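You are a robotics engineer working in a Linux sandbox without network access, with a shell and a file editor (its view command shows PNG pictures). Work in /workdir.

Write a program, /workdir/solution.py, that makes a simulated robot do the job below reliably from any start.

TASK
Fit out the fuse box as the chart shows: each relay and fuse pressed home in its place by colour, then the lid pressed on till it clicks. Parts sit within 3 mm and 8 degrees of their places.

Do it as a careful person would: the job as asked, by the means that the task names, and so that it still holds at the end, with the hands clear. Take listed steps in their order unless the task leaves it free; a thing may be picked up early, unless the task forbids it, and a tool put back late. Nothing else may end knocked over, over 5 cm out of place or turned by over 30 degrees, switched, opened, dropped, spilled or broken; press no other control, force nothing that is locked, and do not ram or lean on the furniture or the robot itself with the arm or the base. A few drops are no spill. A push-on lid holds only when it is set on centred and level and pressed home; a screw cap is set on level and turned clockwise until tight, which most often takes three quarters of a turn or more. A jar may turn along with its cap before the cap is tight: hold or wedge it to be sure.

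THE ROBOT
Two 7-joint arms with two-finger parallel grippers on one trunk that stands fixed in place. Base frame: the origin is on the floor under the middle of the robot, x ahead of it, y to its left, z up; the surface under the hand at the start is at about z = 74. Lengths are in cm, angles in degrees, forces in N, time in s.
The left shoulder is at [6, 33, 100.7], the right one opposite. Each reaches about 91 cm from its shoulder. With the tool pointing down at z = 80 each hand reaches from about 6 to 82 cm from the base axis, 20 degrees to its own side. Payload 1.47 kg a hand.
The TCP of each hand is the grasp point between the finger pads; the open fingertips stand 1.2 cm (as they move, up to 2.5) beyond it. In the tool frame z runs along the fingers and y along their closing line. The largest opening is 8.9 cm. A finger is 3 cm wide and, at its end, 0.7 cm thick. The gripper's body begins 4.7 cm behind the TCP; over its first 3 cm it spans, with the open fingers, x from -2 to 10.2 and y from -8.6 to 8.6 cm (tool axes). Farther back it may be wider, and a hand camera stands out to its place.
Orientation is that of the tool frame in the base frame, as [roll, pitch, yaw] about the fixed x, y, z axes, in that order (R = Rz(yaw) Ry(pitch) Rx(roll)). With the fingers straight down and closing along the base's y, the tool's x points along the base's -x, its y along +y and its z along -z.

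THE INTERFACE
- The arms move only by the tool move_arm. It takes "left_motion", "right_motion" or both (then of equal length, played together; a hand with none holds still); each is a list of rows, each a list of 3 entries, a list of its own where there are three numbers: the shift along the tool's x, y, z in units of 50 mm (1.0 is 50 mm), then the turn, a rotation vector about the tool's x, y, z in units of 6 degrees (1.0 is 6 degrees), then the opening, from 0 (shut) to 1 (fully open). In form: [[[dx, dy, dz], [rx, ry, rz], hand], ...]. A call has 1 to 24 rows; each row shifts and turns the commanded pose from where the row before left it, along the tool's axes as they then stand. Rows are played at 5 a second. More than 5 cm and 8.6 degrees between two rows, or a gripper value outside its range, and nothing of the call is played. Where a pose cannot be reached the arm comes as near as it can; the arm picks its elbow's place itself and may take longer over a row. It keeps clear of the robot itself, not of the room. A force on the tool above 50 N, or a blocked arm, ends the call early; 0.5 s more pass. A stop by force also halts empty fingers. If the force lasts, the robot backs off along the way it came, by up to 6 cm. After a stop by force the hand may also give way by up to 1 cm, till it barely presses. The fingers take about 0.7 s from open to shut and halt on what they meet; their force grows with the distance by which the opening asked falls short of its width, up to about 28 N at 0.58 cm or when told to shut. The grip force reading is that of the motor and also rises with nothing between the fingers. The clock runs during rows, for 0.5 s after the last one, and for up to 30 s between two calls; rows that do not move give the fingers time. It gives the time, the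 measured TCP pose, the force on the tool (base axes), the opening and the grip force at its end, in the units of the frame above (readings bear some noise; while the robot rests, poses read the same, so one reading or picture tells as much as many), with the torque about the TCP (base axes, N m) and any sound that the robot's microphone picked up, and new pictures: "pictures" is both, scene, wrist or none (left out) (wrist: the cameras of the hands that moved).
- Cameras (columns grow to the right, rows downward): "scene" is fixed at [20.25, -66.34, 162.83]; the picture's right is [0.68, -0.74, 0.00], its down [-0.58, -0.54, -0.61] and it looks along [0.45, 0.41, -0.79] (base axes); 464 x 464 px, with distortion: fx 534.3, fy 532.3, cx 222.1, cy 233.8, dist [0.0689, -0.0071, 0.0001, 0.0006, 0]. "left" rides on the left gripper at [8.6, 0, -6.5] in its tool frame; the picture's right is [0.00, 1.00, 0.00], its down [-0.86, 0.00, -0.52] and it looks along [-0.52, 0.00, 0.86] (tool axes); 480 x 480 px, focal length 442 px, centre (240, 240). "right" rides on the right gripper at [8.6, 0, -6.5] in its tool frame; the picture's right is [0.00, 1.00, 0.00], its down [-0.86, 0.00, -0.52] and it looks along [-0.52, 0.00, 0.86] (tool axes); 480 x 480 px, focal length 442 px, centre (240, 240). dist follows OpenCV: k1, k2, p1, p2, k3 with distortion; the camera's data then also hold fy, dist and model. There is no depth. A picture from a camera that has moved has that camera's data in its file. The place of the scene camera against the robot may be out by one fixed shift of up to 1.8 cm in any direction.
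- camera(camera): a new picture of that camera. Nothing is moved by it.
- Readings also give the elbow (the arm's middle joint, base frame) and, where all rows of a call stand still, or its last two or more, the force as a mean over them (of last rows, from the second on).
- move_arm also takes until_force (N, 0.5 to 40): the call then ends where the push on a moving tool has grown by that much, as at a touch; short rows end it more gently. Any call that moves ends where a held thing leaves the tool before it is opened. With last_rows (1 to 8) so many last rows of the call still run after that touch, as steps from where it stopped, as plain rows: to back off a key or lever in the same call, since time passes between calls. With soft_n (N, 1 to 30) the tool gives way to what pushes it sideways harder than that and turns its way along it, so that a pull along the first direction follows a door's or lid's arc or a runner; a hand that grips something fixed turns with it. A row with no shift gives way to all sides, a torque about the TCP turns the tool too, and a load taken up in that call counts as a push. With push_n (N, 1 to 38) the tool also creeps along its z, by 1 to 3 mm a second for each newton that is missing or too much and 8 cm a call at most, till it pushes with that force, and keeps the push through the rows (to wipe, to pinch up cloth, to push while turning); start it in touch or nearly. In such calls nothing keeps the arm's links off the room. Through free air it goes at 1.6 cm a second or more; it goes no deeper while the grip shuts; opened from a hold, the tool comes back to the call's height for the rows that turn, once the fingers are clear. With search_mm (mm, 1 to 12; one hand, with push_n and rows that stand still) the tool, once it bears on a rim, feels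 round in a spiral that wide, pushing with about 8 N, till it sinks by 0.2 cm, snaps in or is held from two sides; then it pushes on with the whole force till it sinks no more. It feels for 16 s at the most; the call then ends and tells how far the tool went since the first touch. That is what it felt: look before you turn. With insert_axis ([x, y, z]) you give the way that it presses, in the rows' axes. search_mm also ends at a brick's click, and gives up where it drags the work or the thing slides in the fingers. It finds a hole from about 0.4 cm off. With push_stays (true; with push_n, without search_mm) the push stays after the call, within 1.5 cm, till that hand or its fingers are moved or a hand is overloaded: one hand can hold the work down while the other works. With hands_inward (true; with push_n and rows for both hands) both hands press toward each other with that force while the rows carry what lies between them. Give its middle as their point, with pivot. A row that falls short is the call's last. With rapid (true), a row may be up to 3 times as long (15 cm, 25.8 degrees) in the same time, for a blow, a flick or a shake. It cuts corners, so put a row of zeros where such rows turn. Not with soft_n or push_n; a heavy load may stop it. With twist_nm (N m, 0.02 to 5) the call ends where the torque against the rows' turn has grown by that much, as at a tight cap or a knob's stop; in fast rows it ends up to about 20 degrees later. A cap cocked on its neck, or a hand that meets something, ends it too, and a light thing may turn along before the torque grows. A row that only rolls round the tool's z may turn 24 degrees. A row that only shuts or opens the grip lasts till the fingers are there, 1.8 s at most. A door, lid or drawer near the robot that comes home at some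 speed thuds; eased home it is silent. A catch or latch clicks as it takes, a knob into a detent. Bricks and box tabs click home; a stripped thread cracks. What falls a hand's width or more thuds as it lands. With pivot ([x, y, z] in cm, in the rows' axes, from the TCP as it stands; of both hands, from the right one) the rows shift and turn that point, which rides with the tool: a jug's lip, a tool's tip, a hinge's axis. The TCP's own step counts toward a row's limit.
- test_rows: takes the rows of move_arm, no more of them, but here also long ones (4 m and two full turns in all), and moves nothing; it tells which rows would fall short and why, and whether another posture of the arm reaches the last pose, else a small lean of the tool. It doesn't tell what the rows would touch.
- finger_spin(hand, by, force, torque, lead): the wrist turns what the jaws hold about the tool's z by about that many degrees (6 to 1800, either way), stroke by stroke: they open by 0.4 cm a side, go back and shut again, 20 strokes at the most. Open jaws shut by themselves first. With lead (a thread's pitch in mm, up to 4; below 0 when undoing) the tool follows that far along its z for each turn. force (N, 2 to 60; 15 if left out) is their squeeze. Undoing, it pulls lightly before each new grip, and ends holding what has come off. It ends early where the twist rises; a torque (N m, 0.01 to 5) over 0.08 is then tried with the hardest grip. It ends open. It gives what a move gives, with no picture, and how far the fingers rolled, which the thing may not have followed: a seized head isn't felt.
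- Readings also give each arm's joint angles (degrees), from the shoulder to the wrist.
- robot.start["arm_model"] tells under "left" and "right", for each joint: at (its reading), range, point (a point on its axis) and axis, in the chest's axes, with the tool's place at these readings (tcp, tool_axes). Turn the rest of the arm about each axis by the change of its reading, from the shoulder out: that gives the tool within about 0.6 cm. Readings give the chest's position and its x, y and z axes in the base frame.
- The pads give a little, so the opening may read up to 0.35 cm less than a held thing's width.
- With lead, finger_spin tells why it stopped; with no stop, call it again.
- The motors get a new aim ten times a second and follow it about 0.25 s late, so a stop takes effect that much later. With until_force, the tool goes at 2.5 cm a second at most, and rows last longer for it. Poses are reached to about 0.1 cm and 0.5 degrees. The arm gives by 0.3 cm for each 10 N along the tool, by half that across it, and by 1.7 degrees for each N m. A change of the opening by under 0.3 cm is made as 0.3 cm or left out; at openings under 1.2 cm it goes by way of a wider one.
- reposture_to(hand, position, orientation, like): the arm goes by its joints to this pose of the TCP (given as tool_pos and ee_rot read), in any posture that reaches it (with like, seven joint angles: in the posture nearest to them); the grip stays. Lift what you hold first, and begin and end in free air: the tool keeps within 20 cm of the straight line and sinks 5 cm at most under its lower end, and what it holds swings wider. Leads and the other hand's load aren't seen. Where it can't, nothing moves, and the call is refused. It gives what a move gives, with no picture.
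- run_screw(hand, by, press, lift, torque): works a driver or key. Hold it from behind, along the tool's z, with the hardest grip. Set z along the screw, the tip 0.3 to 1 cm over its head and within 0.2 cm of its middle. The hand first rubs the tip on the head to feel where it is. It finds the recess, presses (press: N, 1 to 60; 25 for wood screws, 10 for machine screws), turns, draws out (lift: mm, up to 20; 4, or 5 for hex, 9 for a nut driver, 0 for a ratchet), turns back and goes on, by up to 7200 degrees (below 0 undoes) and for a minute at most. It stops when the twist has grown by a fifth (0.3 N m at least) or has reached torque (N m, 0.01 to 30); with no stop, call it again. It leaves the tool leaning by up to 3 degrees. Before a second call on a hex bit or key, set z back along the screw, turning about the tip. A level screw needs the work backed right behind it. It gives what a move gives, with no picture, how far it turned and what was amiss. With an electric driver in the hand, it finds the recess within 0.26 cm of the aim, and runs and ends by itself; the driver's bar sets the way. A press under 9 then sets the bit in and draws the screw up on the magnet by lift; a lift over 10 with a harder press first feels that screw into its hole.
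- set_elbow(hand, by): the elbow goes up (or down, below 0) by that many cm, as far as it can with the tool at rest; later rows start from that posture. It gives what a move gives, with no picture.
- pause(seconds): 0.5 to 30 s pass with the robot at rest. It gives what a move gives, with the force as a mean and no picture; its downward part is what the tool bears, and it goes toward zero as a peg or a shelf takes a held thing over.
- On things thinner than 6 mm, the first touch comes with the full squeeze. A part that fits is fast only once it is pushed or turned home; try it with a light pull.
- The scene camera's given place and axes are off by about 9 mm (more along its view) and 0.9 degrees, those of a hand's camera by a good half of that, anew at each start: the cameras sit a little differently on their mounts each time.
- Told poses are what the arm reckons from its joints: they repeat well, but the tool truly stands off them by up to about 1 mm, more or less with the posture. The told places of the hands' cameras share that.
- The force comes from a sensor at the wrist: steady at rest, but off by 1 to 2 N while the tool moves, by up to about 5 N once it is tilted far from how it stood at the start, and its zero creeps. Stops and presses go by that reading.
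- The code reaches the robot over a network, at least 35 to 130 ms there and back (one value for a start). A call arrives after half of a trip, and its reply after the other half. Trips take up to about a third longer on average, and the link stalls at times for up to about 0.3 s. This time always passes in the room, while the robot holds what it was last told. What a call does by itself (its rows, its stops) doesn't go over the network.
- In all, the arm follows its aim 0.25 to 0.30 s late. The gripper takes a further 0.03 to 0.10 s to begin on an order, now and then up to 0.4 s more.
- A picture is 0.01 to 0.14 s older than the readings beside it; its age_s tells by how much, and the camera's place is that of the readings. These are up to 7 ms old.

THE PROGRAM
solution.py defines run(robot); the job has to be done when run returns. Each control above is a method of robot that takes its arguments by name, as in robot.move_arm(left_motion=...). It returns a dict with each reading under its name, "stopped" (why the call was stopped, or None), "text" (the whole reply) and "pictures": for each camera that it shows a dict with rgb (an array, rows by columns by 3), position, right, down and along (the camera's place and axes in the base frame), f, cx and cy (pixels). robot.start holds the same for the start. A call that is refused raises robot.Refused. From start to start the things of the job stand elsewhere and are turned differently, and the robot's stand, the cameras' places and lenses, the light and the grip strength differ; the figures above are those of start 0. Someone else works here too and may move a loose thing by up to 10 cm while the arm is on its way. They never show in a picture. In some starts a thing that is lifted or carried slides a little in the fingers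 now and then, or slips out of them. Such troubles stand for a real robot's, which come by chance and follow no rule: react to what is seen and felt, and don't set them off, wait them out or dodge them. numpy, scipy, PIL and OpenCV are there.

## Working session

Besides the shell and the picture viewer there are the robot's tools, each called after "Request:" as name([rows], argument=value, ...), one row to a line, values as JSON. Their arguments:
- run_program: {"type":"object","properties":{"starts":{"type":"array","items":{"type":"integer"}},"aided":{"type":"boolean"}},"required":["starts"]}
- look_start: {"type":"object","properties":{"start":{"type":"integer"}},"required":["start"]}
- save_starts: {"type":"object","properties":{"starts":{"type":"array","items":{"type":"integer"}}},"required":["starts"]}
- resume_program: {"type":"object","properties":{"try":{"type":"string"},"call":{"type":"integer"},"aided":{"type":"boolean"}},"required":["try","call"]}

Start 0 reads:
t: 0.0
left_tool_pos: [43.3, 16.31, 105.06]
left_ee_rot: [180.0, 0.0, -180.0]
left_force: [0.0, 0.0, 0.0]
left_ft_torque: [0.0, 0.0, 0.0]
left_width: 8.88
left_gripper_force: 0.1
left_joint angles: [39.9, -14.2, -14.0, 117.5, -3.5, 76.3, -152.8]
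left_elbow: [5.12, 35.4, 130.4]
right_tool_pos: [36.6, -13.93, 108.44]
right_ee_rot: [-180.0, 0.0, 180.0]
right_force: [0.0, 0.0, 0.0]
right_ft_torque: [0.0, 0.0, 0.0]
right_width: 8.88
right_gripper_force: 0.0
right_joint angles: [59.7, -24.9, -21.7, 119.9, -9.0, 83.6, -139.1]
right_elbow: [3.7, -40.8, 129.32]
chest position: [-0.0, -0.02, 100.69]
chest axes: [[1.0, 0.0004, 0.0], [-0.0004, 1.0, 0.0], [0.0, 0.0, 1.0]]
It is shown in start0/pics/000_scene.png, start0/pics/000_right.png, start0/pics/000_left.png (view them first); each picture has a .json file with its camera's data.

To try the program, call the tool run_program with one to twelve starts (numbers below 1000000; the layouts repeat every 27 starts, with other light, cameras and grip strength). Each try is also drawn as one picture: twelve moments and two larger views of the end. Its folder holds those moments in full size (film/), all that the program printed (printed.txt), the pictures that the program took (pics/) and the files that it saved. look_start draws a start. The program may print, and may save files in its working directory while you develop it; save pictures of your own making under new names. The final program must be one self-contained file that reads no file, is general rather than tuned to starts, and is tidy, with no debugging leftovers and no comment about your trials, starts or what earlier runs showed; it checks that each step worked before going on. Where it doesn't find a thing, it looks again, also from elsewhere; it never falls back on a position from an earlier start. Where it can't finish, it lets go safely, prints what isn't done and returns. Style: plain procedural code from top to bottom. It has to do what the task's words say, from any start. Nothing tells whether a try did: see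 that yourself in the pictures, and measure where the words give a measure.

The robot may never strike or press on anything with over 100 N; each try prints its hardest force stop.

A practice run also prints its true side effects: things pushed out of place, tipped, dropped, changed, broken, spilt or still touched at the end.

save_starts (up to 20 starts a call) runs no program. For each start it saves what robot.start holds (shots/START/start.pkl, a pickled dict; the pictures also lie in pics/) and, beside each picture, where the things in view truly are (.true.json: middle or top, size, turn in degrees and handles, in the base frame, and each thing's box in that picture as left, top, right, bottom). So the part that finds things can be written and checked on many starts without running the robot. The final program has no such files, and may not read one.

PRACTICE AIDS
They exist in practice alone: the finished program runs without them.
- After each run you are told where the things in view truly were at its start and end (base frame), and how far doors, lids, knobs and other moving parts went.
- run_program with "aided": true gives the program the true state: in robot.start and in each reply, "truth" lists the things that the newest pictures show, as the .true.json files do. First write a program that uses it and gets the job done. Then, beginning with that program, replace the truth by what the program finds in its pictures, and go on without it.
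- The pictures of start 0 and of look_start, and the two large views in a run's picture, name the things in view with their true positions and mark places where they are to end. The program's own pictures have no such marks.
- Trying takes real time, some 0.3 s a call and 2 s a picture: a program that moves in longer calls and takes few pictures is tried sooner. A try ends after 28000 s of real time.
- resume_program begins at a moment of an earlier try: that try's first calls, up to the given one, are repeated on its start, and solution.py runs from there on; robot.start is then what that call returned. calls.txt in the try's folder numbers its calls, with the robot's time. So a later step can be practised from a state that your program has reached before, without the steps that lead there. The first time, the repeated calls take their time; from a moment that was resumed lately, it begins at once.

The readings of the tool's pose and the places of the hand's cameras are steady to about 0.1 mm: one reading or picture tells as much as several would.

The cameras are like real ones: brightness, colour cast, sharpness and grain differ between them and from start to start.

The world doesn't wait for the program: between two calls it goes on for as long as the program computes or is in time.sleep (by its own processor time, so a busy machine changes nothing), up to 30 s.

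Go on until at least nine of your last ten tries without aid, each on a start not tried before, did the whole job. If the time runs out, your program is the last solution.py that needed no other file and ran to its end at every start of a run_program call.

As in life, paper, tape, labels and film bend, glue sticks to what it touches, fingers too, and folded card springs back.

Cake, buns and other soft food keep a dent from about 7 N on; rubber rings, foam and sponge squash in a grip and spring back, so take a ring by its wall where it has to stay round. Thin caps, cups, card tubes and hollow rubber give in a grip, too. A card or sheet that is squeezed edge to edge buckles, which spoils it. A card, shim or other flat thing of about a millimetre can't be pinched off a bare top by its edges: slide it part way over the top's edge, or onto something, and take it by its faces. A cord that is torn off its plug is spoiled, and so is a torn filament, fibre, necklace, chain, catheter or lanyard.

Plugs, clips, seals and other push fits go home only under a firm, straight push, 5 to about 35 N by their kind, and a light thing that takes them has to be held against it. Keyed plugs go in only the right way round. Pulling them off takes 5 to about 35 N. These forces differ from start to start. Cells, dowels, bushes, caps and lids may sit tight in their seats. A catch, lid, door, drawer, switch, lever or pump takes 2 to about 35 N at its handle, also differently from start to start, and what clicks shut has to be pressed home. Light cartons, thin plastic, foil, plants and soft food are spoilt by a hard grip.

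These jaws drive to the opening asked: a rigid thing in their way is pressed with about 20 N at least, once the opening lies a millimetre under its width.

```bash
cd /workdir; ls -laR . | head -50; cat start0/pics/*.json; nproc; free -g
```

```text
.:
total 16
drwxr-xr-x  4 agent agent 4096 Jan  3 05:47 .
drwxr-xr-x 22 root  root  4096 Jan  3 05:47 ..
drwxr-xr-x  2 agent agent 4096 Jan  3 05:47 pics
drwxr-xr-x  3 agent agent 4096 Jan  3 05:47 start0

./pics:
total 8
drwxr-xr-x 2 agent agent 4096 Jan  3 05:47 .
drwxr-xr-x 4 agent agent 4096 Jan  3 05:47 ..

./start0:
total 12
drwxr-xr-x 3 agent agent 4096 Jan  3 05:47 .
drwxr-xr-x 4 agent agent 4096 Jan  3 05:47 ..
drwxr-xr-x 2 agent agent 4096 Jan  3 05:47 pics

./start0/pics:
total 912
drwxr-xr-x 2 agent agent   4096 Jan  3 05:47 .
drwxr-xr-x 3 agent agent   4096 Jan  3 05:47 ..
-rw-r--r-- 1 agent agent    193 Jan  1  1970 000_left.json
-rw-r--r-- 1 agent agent 280249 Jan  1  1970 000_left.png
-rw-r--r-- 1 agent agent    191 Jan  1  1970 000_right.json
-rw-r--r-- 1 agent agent 325405 Jan  1  1970 000_right.png
-rw-r--r-- 1 agent agent    274 Jan  1  1970 000_scene.json
-rw-r--r-- 1 agent agent 301705 Jan  1  1970 000_scene.png
{"position": [34.52, 16.29, 111.39], "right": [-0.0006, 1.0, 0.0002], "down": [0.8558, 0.0004, 0.5174], "along": [0.5174, 0.0005, -0.8558], "f": 442.5, "cx": 240.0, "cy": 240.0, "age_s": 0.043}{"position": [27.95, -13.89, 114.84], "right": [-0.0008, 1.0, -0.0005], "down": [0.856, 0.0009, 0.5168], "along": [0.5168, -0.0, -0.856], "f": 442.5, "cx": 240.0, "cy": 240.0, "age_s": 0.031}{"position": [20.25, -66.34, 162.83], "right": [0.6772, -0.7358, 0.0], "down": [-0.5843, -0.5378, -0.6078], "along": [0.4472, 0.4116, -0.7941], "f": 534.3, "cx": 222.1, "cy": 233.8, "fy": 532.3, "dist": [0.0689, -0.0071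, 0.0001, 0.0006, 0], "model": "radial", "age_s": 0.04}2
               total        used        free      shared  buff/cache   available
Mem:               3           0           3           0           0           3
Swap:              0           0           0
```

View /workdir/start0/pics/000_scene.png

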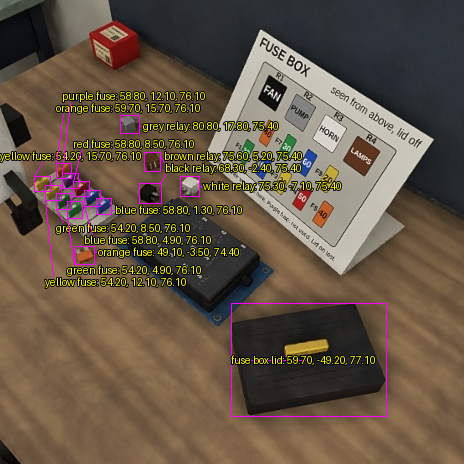

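View /workdir/start0/pics/000_right.png

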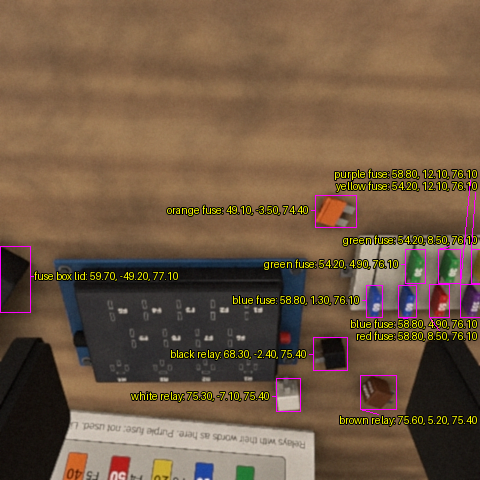

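View /workdir/start0/pics/000_left.png

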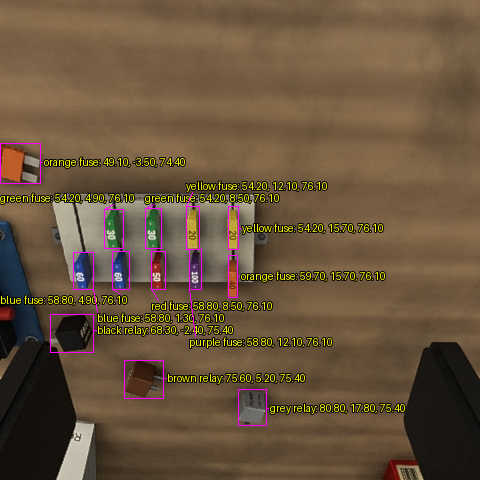

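Request:
save_starts(starts=[0,1,2,3,4,5,6,7,8,9,10,11,12,13,14,15,16,17,18,19])

```text
shots/0: start.pkl, pics/000_scene.true.json, pics/000_right.true.json, pics/000_left.true.json
shots/1: start.pkl, pics/000_scene.true.json, pics/000_right.true.json, pics/000_left.true.json
shots/2: start.pkl, pics/000_scene.true.json, pics/000_right.true.json, pics/000_left.true.json
shots/3: start.pkl, pics/000_scene.true.json, pics/000_right.true.json, pics/000_left.true.json
shots/4: start.pkl, pics/000_scene.true.json, pics/000_right.true.json, pics/000_left.true.json
shots/5: start.pkl, pics/000_scene.true.json, pics/000_right.true.json, pics/000_left.true.json
shots/6: start.pkl, pics/000_scene.true.json, pics/000_right.true.json, pics/000_left.true.json
shots/7: start.pkl, pics/000_scene.true.json, pics/000_right.true.json, pics/000_left.true.json
shots/8: start.pkl, pics/000_scene.true.json, pics/000_right.true.json, pics/000_left.true.json
shots/9: start.pkl, pics/000_scene.true.json, pics/000_right.true.json, pics/000_left.true.json
shots/10: start.pkl, pics/000_scene.true.json, pics/000_right.true.json, pics/000_left.true.json
shots/11: start.pkl, pics/000_scene.true.json, pics/000_right.true.json, pics/000_left.true.json
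shots/12: start.pkl, pics/000_scene.true.json, pics/000_right.true.json, pics/000_left.true.json
shots/13: start.pkl, pics/000_scene.true.json, pics/000_right.true.json, pics/000_left.true.json
shots/14: start.pkl, pics/000_scene.true.json, pics/000_right.true.json, pics/000_left.true.json
shots/15: start.pkl, pics/000_scene.true.json, pics/000_right.true.json, pics/000_left.true.json
shots/16: start.pkl, pics/000_scene.true.json, pics/000_right.true.json, pics/000_left.true.json
shots/17: start.pkl, pics/000_scene.true.json, pics/000_right.true.json, pics/000_left.true.json
shots/18: start.pkl, pics/000_scene.true.json, pics/000_right.true.json, pics/000_left.true.json
shots/19: start.pkl, pics/000_scene.true.json, pics/000_right.true.json, pics/000_left.true.json
```

```bash
cd /workdir; ls -R shots | head -30; cat shots/0/pics/*.true.json; python3 -c "import cv2, scipy, numpy, sys; print(cv2.__version__, scipy.__version__, numpy.__version__, sys.version)"; pip list 2>/dev/null
```

```text
shots:
0
1
10
11
12
13
14
15
16
17
18
19
2
3
4
5
6
7
8
9

shots/0:
pics
start.pkl

shots/0/pics:
000_left.json
000_left.png
000_left.true.json
{"time_s": 0.0, "things": [{"name": "green fuse", "centre": [54.2, 8.5, 76.1], "size": [0.9, 2.9, 3.4], "yaw": 90.0, "tilt": 0, "foot_top_z": [74.4, 77.9], "box": [145, 208, 161, 248]}, {"name": "blue fuse", "centre": [58.8, 4.9, 76.1], "size": [0.9, 2.9, 3.4], "yaw": 90.0, "tilt": 0, "foot_top_z": [74.4, 77.9], "box": [112, 251, 129, 289]}, {"name": "yellow fuse", "centre": [54.2, 15.7, 76.1], "size": [0.9, 2.9, 3.4], "yaw": 90.0, "tilt": 0, "foot_top_z": [74.4, 77.9], "box": [228, 206, 238, 249]}, {"name": "red fuse", "centre": [58.8, 8.5, 76.1], "size": [0.9, 2.9, 3.4], "yaw": 90.0, "tilt": 0, "foot_top_z": [74.4, 77.9], "box": [151, 251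, 165, 289]}, {"name": "orange fuse", "centre": [49.1, -3.5, 74.4], "size": [0.9, 2.9, 3.4], "yaw": 70.0, "tilt": 87, "foot_top_z": [73.8, 74.9], "box": [0, 143, 40, 183]}, {"name": "orange fuse", "centre": [59.7, 15.7, 76.1], "size": [0.9, 2.9, 3.4], "yaw": 90.0, "tilt": 0, "foot_top_z": [74.4, 77.9], "box": [228, 255, 237, 297]}, {"name": "green fuse", "centre": [54.2, 4.9, 76.1], "size": [0.9, 2.9, 3.4], "yaw": 90.0, "tilt": 0, "foot_top_z": [74.4, 77.9], "box": [104, 209, 123, 248]}, {"name": "blue fuse", "centre": [58.8, 1.3, 76.1], "size": [0.9, 2.9, 3.4], "yaw": 90.0, "tilt": 0, "foot_top_z": [74.4, 77.9], "box": [73, 252, 93, 289]}, {"name": "yellow fuse", "centre": [54.2, 12.1, 76.1], "size": [0.9, 2.9, 3.4], "yaw": 90.0, "tilt": 0, "foot_top_z": [74.4, 77.9], "box": [186, 206, 199, 249]}, {"name": "black relay", "centre": [68.3, -2.4, 75.4], "size": [2.8, 2.8, 3.7], "yaw": -80.0, "tilt": 90, "foot_top_z": [74.0, 76.8], "box": [50, 314, 93, 352]}, {"name": "grey relay", "centre": [80.8, 17.8, 75.4], "size": [2.8, 2.8, 3.7], "yaw": -15.0, "tilt": 90, "foot_top_z": [74.0, 76.8], "box": [238, 389, 266, 425]}, {"name": "white relay", "centre": [75.3, -7.1, 75.4], "size": [2.8, 2.8, 3.7], "yaw": -174.0, "tilt": 90, "foot_top_z": [74.0, 76.8]}, {"name": "brown relay", "centre": [75.6, 5.2, 75.4], "size": [2.8, 2.8, 3.7], "yaw": 64.0, "tilt": 90, "foot_top_z": [74.0, 76.8], "box": [124, 360, 163, 398]}, {"name": "fuse box lid", "centre": [59.7, -49.2, 77.1], "size": [22.3, 14.7, 6.2], "yaw": 142.0, "tilt": 0, "foot_top_z": [74.0, 80.2]}, {"name": "purple fuse", "centre": [58.8, 12.1, 76.1], "size": [0.9, 2.9, 3.4], "yaw": 90.0, "tilt": 0, "foot_top_z": [74.4, 77.9], "box": [189, 249, 201, 289]}]}{"time_s": 0.0, "things": [{"name": "green fuse", "centre": [54.2, 8.5, 76.1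], "size": [0.9, 2.9, 3.4], "yaw": 90.0, "tilt": 0, "foot_top_z": [74.4, 77.9], "box": [438, 249, 460, 283]}, {"name": "blue fuse", "centre": [58.8, 4.9, 76.1], "size": [0.9, 2.9, 3.4], "yaw": 90.0, "tilt": 0, "foot_top_z": [74.4, 77.9], "box": [398, 285, 416, 317]}, {"name": "yellow fuse", "centre": [54.2, 15.7, 76.1], "size": [0.9, 2.9, 3.4], "yaw": 90.0, "tilt": 0, "foot_top_z": [74.4, 77.9]}, {"name": "red fuse", "centre": [58.8, 8.5, 76.1], "size": [0.9, 2.9, 3.4], "yaw": 90.0, "tilt": 0, "foot_top_z": [74.4, 77.9], "box": [429, 284, 449, 317]}, {"name": "orange fuse", "centre": [49.1, -3.5, 74.4], "size": [0.9, 2.9, 3.4], "yaw": 70.0, "tilt": 87, "foot_top_z": [73.8, 74.9], "box": [315, 195, 356, 227]}, {"name": "orange fuse", "centre": [59.7, 15.7, 76.1], "size": [0.9, 2.9, 3.4], "yaw": 90.0, "tilt": 0, "foot_top_z": [74.4, 77.9]}, {"name": "green fuse", "centre": [54.2, 4.9, 76.1], "size": [0.9, 2.9, 3.4], "yaw": 90.0, "tilt": 0, "foot_top_z": [74.4, 77.9], "box": [405, 249, 425, 283]}, {"name": "blue fuse", "centre": [58.8, 1.3, 76.1], "size": [0.9, 2.9, 3.4], "yaw": 90.0, "tilt": 0, "foot_top_z": [74.4, 77.9], "box": [366, 285, 382, 317]}, {"name": "yellow fuse", "centre": [54.2, 12.1, 76.1], "size": [0.9, 2.9, 3.4], "yaw": 90.0, "tilt": 0, "foot_top_z": [74.4, 77.9], "box": [471, 249, 480, 283]}, {"name": "black relay", "centre": [68.3, -2.4, 75.4], "size": [2.8, 2.8, 3.7], "yaw": -80.0, "tilt": 90, "foot_top_z": [74.0, 76.8], "box": [313, 337, 347, 370]}, {"name": "grey relay", "centre": [80.8, 17.8, 75.4], "size": [2.8, 2.8, 3.7], "yaw": -15.0, "tilt": 90, "foot_top_z": [74.0, 76.8]}, {"name": "white relay", "centre": [75.3, -7.1, 75.4], "size": [2.8, 2.8, 3.7], "yaw": -174.0, "tilt": 90, "foot_top_z": [74.0, 76.8], "box": [276, 378, 300, 411]}, {"name": "brown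 relay", "centre": [75.6, 5.2, 75.4], "size": [2.8, 2.8, 3.7], "yaw": 64.0, "tilt": 90, "foot_top_z": [74.0, 76.8], "box": [360, 375, 396, 409]}, {"name": "fuse box lid", "centre": [59.7, -49.2, 77.1], "size": [22.3, 14.7, 6.2], "yaw": 142.0, "tilt": 0, "foot_top_z": [74.0, 80.2], "box": [0, 246, 30, 312]}, {"name": "purple fuse", "centre": [58.8, 12.1, 76.1], "size": [0.9, 2.9, 3.4], "yaw": 90.0, "tilt": 0, "foot_top_z": [74.4, 77.9], "box": [460, 284, 480, 317]}]}{"time_s": 0.0, "things": [{"name": "green fuse", "centre": [54.2, 8.5, 76.1], "size": [0.9, 2.9, 3.4], "yaw": 90.0, "tilt": 0, "foot_top_z": [74.4, 77.9], "box": [56, 193, 71, 209]}, {"name": "blue fuse", "centre": [58.8, 4.9, 76.1], "size": [0.9, 2.9, 3.4], "yaw": 90.0, "tilt": 0, "foot_top_z": [74.4, 77.9], "box": [84, 190, 100, 206]}, {"name": "yellow fuse", "centre": [54.2, 15.7, 76.1], "size": [0.9, 2.9, 3.4], "yaw": 90.0, "tilt": 0, "foot_top_z": [74.4, 77.9], "box": [34, 176, 50, 191]}, {"name": "red fuse", "centre": [58.8, 8.5, 76.1], "size": [0.9, 2.9, 3.4], "yaw": 90.0, "tilt": 0, "foot_top_z": [74.4, 77.9], "box": [73, 181, 89, 196]}, {"name": "orange fuse", "centre": [49.1, -3.5, 74.4], "size": [0.9, 2.9, 3.4], "yaw": 70.0, "tilt": 87, "foot_top_z": [73.8, 74.9], "box": [75, 246, 94, 264]}, {"name": "orange fuse", "centre": [59.7, 15.7, 76.1], "size": [0.9, 2.9, 3.4], "yaw": 90.0, "tilt": 0, "foot_top_z": [74.4, 77.9], "box": [56, 163, 71, 178]}, {"name": "green fuse", "centre": [54.2, 4.9, 76.1], "size": [0.9, 2.9, 3.4], "yaw": 90.0, "tilt": 0, "foot_top_z": [74.4, 77.9], "box": [67, 201, 82, 218]}, {"name": "blue fuse", "centre": [58.8, 1.3, 76.1], "size": [0.9, 2.9, 3.4], "yaw": 90.0, "tilt": 0, "foot_top_z": [74.4, 77.9], "box": [96, 198, 111, 214]}, {"name": "yellow fuse", "centre": [54.2, 12.1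, 76.1], "size": [0.9, 2.9, 3.4], "yaw": 90.0, "tilt": 0, "foot_top_z": [74.4, 77.9], "box": [45, 185, 61, 200]}, {"name": "black relay", "centre": [68.3, -2.4, 75.4], "size": [2.8, 2.8, 3.7], "yaw": -80.0, "tilt": 90, "foot_top_z": [74.0, 76.8], "box": [139, 183, 161, 203]}, {"name": "grey relay", "centre": [80.8, 17.8, 75.4], "size": [2.8, 2.8, 3.7], "yaw": -15.0, "tilt": 90, "foot_top_z": [74.0, 76.8], "box": [120, 115, 139, 133]}, {"name": "white relay", "centre": [75.3, -7.1, 75.4], "size": [2.8, 2.8, 3.7], "yaw": -174.0, "tilt": 90, "foot_top_z": [74.0, 76.8], "box": [180, 176, 199, 196]}, {"name": "brown relay", "centre": [75.6, 5.2, 75.4], "size": [2.8, 2.8, 3.7], "yaw": 64.0, "tilt": 90, "foot_top_z": [74.0, 76.8], "box": [144, 152, 160, 171]}, {"name": "fuse box lid", "centre": [59.7, -49.2, 77.1], "size": [22.3, 14.7, 6.2], "yaw": 142.0, "tilt": 0, "foot_top_z": [74.0, 80.2], "box": [231, 303, 386, 416]}, {"name": "purple fuse", "centre": [58.8, 12.1, 76.1], "size": [0.9, 2.9, 3.4], "yaw": 90.0, "tilt": 0, "foot_top_z": [74.4, 77.9], "box": [62, 173, 78, 188]}]}4.12.0 1.16.1 2.3.5 3.13.15 (main, Aug  5 2026, 12:25:43) [GCC 15.3.0]
```

Request:
save_starts(starts=[20,21,22,23,24,25,26,27,28,29,30,31,32,33,34,35,36,37,38,39])

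```text
shots/20: start.pkl, pics/000_scene.true.json, pics/000_right.true.json, pics/000_left.true.json
shots/21: start.pkl, pics/000_scene.true.json, pics/000_right.true.json, pics/000_left.true.json
shots/22: start.pkl, pics/000_scene.true.json, pics/000_right.true.json, pics/000_left.true.json
shots/23: start.pkl, pics/000_scene.true.json, pics/000_right.true.json, pics/000_left.true.json
shots/24: start.pkl, pics/000_scene.true.json, pics/000_right.true.json, pics/000_left.true.json
shots/25: start.pkl, pics/000_scene.true.json, pics/000_right.true.json, pics/000_left.true.json
shots/26: start.pkl, pics/000_scene.true.json, pics/000_right.true.json, pics/000_left.true.json
shots/27: start.pkl, pics/000_scene.true.json, pics/000_right.true.json, pics/000_left.true.json
shots/28: start.pkl, pics/000_scene.true.json, pics/000_right.true.json, pics/000_left.true.json
shots/29: start.pkl, pics/000_scene.true.json, pics/000_right.true.json, pics/000_left.true.json
shots/30: start.pkl, pics/000_scene.true.json, pics/000_right.true.json, pics/000_left.true.json
shots/31: start.pkl, pics/000_scene.true.json, pics/000_right.true.json, pics/000_left.true.json
shots/32: start.pkl, pics/000_scene.true.json, pics/000_right.true.json, pics/000_left.true.json
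shots/33: start.pkl, pics/000_scene.true.json, pics/000_right.true.json, pics/000_left.true.json
shots/34: start.pkl, pics/000_scene.true.json, pics/000_right.true.json, pics/000_left.true.json
shots/35: start.pkl, pics/000_scene.true.json, pics/000_right.true.json, pics/000_left.true.json
shots/36: start.pkl, pics/000_scene.true.json, pics/000_right.true.json, pics/000_left.true.json
shots/37: start.pkl, pics/000_scene.true.json, pics/000_right.true.json, pics/000_left.true.json
shots/38: start.pkl, pics/000_scene.true.json, pics/000_right.true.json, pics/000_left.true.json
shots/39: start.pkl, pics/000_scene.true.json, pics/000_right.true.json, pics/000_left.true.json
```

```bash
cd /workdir; mkdir -p dev v; cat > dev/mont.py <<'E'
import sys,cv2,numpy as np
def mont(files,out,cols=3,scale=1.0,labels=None):
    ims=[cv2.imread(f) if isinstance(f,str) else f for f in files]
    ims=[cv2.resize(i,None,fx=scale,fy=scale,interpolation=cv2.INTER_CUBIC if scale>1 else cv2.INTER_AREA) for i in ims]
    h=max(i.shape[0] for i in ims);w=max(i.shape[1] for i in ims)
    rows=(len(ims)+cols-1)//cols
    M=np.zeros((rows*h,cols*w,3),np.uint8)
    for k,i in enumerate(ims):
        M[k//cols*h:k//cols*h+i.shape[0],k%cols*w:k%cols*w+i.shape[1]]=i
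        if labels: cv2.putText(M,str(labels[k]),(k%cols*w+4,k//cols*h+16),0,0.55,(0,255,255),2)
    cv2.imwrite(out,M)
if __name__=='__main__':
    mont(sys.argv[4:],sys.argv[1],int(sys.argv[2]),float(sys.argv[3]),labels=[f.split('/')[-1] for f in sys.argv[4:]])
E
python3 - <<'E'
import sys; sys.path.insert(0,'dev')
from mont import mont
import pickle
for a in range(3):
    mont([f'shots/{i}/pics/000_scene.png' for i in range(a*9,a*9+9)],f'v/sc{a}.png',3,1.3,labels=list(range(a*9,a*9+9)))
s=pickle.load(open('shots/0/start.pkl','rb'))
for k,v in s.items():
    if k=='pictures':
        for c,p in v.items(): print(c,{a:(b if a!='rgb' else b.shape) for a,b in p.items()})
    else: print(k,v)
E
```

```text
stopped None
text t: 0.0
left_tool_pos: [43.3, 16.31, 105.06]
left_ee_rot: [180.0, 0.0, -180.0]
left_force: [0.0, 0.0, 0.0]
left_ft_torque: [0.0, 0.0, 0.0]
left_width: 8.88
left_gripper_force: 0.1
left_joint angles: [39.9, -14.2, -14.0, 117.5, -3.5, 76.3, -152.8]
left_elbow: [5.12, 35.4, 130.4]
right_tool_pos: [36.6, -13.93, 108.44]
right_ee_rot: [-180.0, 0.0, 180.0]
right_force: [0.0, 0.0, 0.0]
right_ft_torque: [0.0, 0.0, 0.0]
right_width: 8.88
right_gripper_force: 0.0
right_joint angles: [59.7, -24.9, -21.7, 119.9, -9.0, 83.6, -139.1]
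right_elbow: [3.7, -40.8, 129.32]
chest position: [-0.0, -0.02, 100.69]
chest axes: [[1.0, 0.0004, 0.0], [-0.0004, 1.0, 0.0], [0.0, 0.0, 1.0]]
t 0.0
left_tool_pos [43.3, 16.31, 105.06]
left_ee_rot [180.0, 0.0, -180.0]
left_force [0.0, 0.0, 0.0]
left_ft_torque [0.0, 0.0, 0.0]
left_width 8.88
left_gripper_force 0.1
left_joint angles [39.9, -14.2, -14.0, 117.5, -3.5, 76.3, -152.8]
left_elbow [5.12, 35.4, 130.4]
right_tool_pos [36.6, -13.93, 108.44]
right_ee_rot [-180.0, 0.0, 180.0]
right_force [0.0, 0.0, 0.0]
right_ft_torque [0.0, 0.0, 0.0]
right_width 8.88
right_gripper_force 0.0
right_joint angles [59.7, -24.9, -21.7, 119.9, -9.0, 83.6, -139.1]
right_elbow [3.7, -40.8, 129.32]
chest position [-0.0, -0.02, 100.69]
chest axes [[1.0, 0.0004, 0.0], [-0.0004, 1.0, 0.0], [0.0, 0.0, 1.0]]
scene {'position': array([ 20.25, -66.34, 162.83]), 'right': array([ 0.6772, -0.7358,  0.    ]), 'down': array([-0.5843, -0.5378, -0.6078]), 'along': array([ 0.4472,  0.4116, -0.7941]), 'f': 534.3, 'cx': 222.1, 'cy': 233.8, 'fy': 532.3, 'dist': array([ 0.0689, -0.0071,  0.0001,  0.0006,  0.    ]), 'model': 'radial', 'age_s': 0.04, 'rgb': (464, 464, 3)}
right {'position': array([ 27.95, -13.89, 114.84]), 'right': array([-8.e-04,  1.e+00, -5.e-04]), 'down': array([0.856 , 0.0009, 0.5168]), 'along': array([ 0.5168, -0.    , -0.856 ]), 'f': 442.5, 'cx': 240.0, 'cy': 240.0, 'age_s': 0.031, 'rgb': (480, 480, 3)}
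left {'position': array([ 34.52,  16.29, 111.39]), 'right': array([-6.e-04,  1.e+00,  2.e-04]), 'down': array([8.558e-01, 4.000e-04, 5.174e-01]), 'along': array([ 5.174e-01,  5.000e-04, -8.558e-01]), 'f': 442.5, 'cx': 240.0, 'cy': 240.0, 'age_s': 0.043, 'rgb': (480, 480, 3)}
arm_model {'left': {'at': [39.95, -14.15, -13.97, 117.52, -3.49, 76.27, -152.79], 'range': [[-175.0, 175.0], [-116.0, 118.0], [-175.0, 175.0], [-3.0, 181.0], [-175.0, 175.0], [-95.0, 178.0], [-175.0, 175.0]], 'point': [[6.0, 33.0, 0.0], [6.0, 33.0, 0.0], [0.51, 37.6, 28.41], [5.11, 35.4, 29.66], [36.54, 19.76, 29.03], [36.54, 19.76, 29.03], [43.3, 16.29, 19.33]], 'axis': [[0.0, 0.0, -1.0], [0.6421, 0.7666, 0.0], [0.1875, -0.157, -0.9696], [0.4437, 0.8942, -0.059], [-0.8638, 0.4443, 0.2376], [0.4574, 0.8893, 0.0001], [0.0003, -0.0003, 1.0]], 'slides': [False, False, False, False, False, False, False], 'tcp': [43.3, 16.29, 4.35], 'tool_axes': [[-1.0, 0.0002, 0.0003], [0.0002, 1.0, 0.0003], [-0.0003, 0.0003, -1.0]]}, 'right': {'at': [59.68, -24.93, -21.68, 119.86, -9.01, 83.64, -139.14], 'range': [[-175.0, 175.0], [-116.0, 118.0], [-175.0, 175.0], [-3.0, 181.0], [-175.0, 175.0], [-95.0, 178.0], [-175.0, 175.0]], 'point': [[6.0, -33.0, 0.0], [6.0, -33.0, 0.0], [-0.23, -43.66, 26.57], [3.67, -40.82, 28.63], [30.85, -18.91, 32.4], [30.85, -18.91, 32.4], [36.59, -13.94, 22.7]], 'axis': [[0.0, 0.0, 1.0], [-0.8632, 0.5048, 0.0], [-0.2128, -0.3638, 0.9068], [-0.633, 0.7584, 0.1557], [0.7515, 0.6502, -0.1118], [-0.6543, 0.7562, 0.0001], [-0.0008, -0.0006, -1.0]], 'slides': [False, False, False, False, False, False, False], 'tcp': [36.58, -13.95, 7.72], 'tool_axes': [[-1.0, -0.0002, 0.0008], [-0.0002, 1.0, -0.0006], [-0.0008, -0.0006, -1.0]]}}
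```

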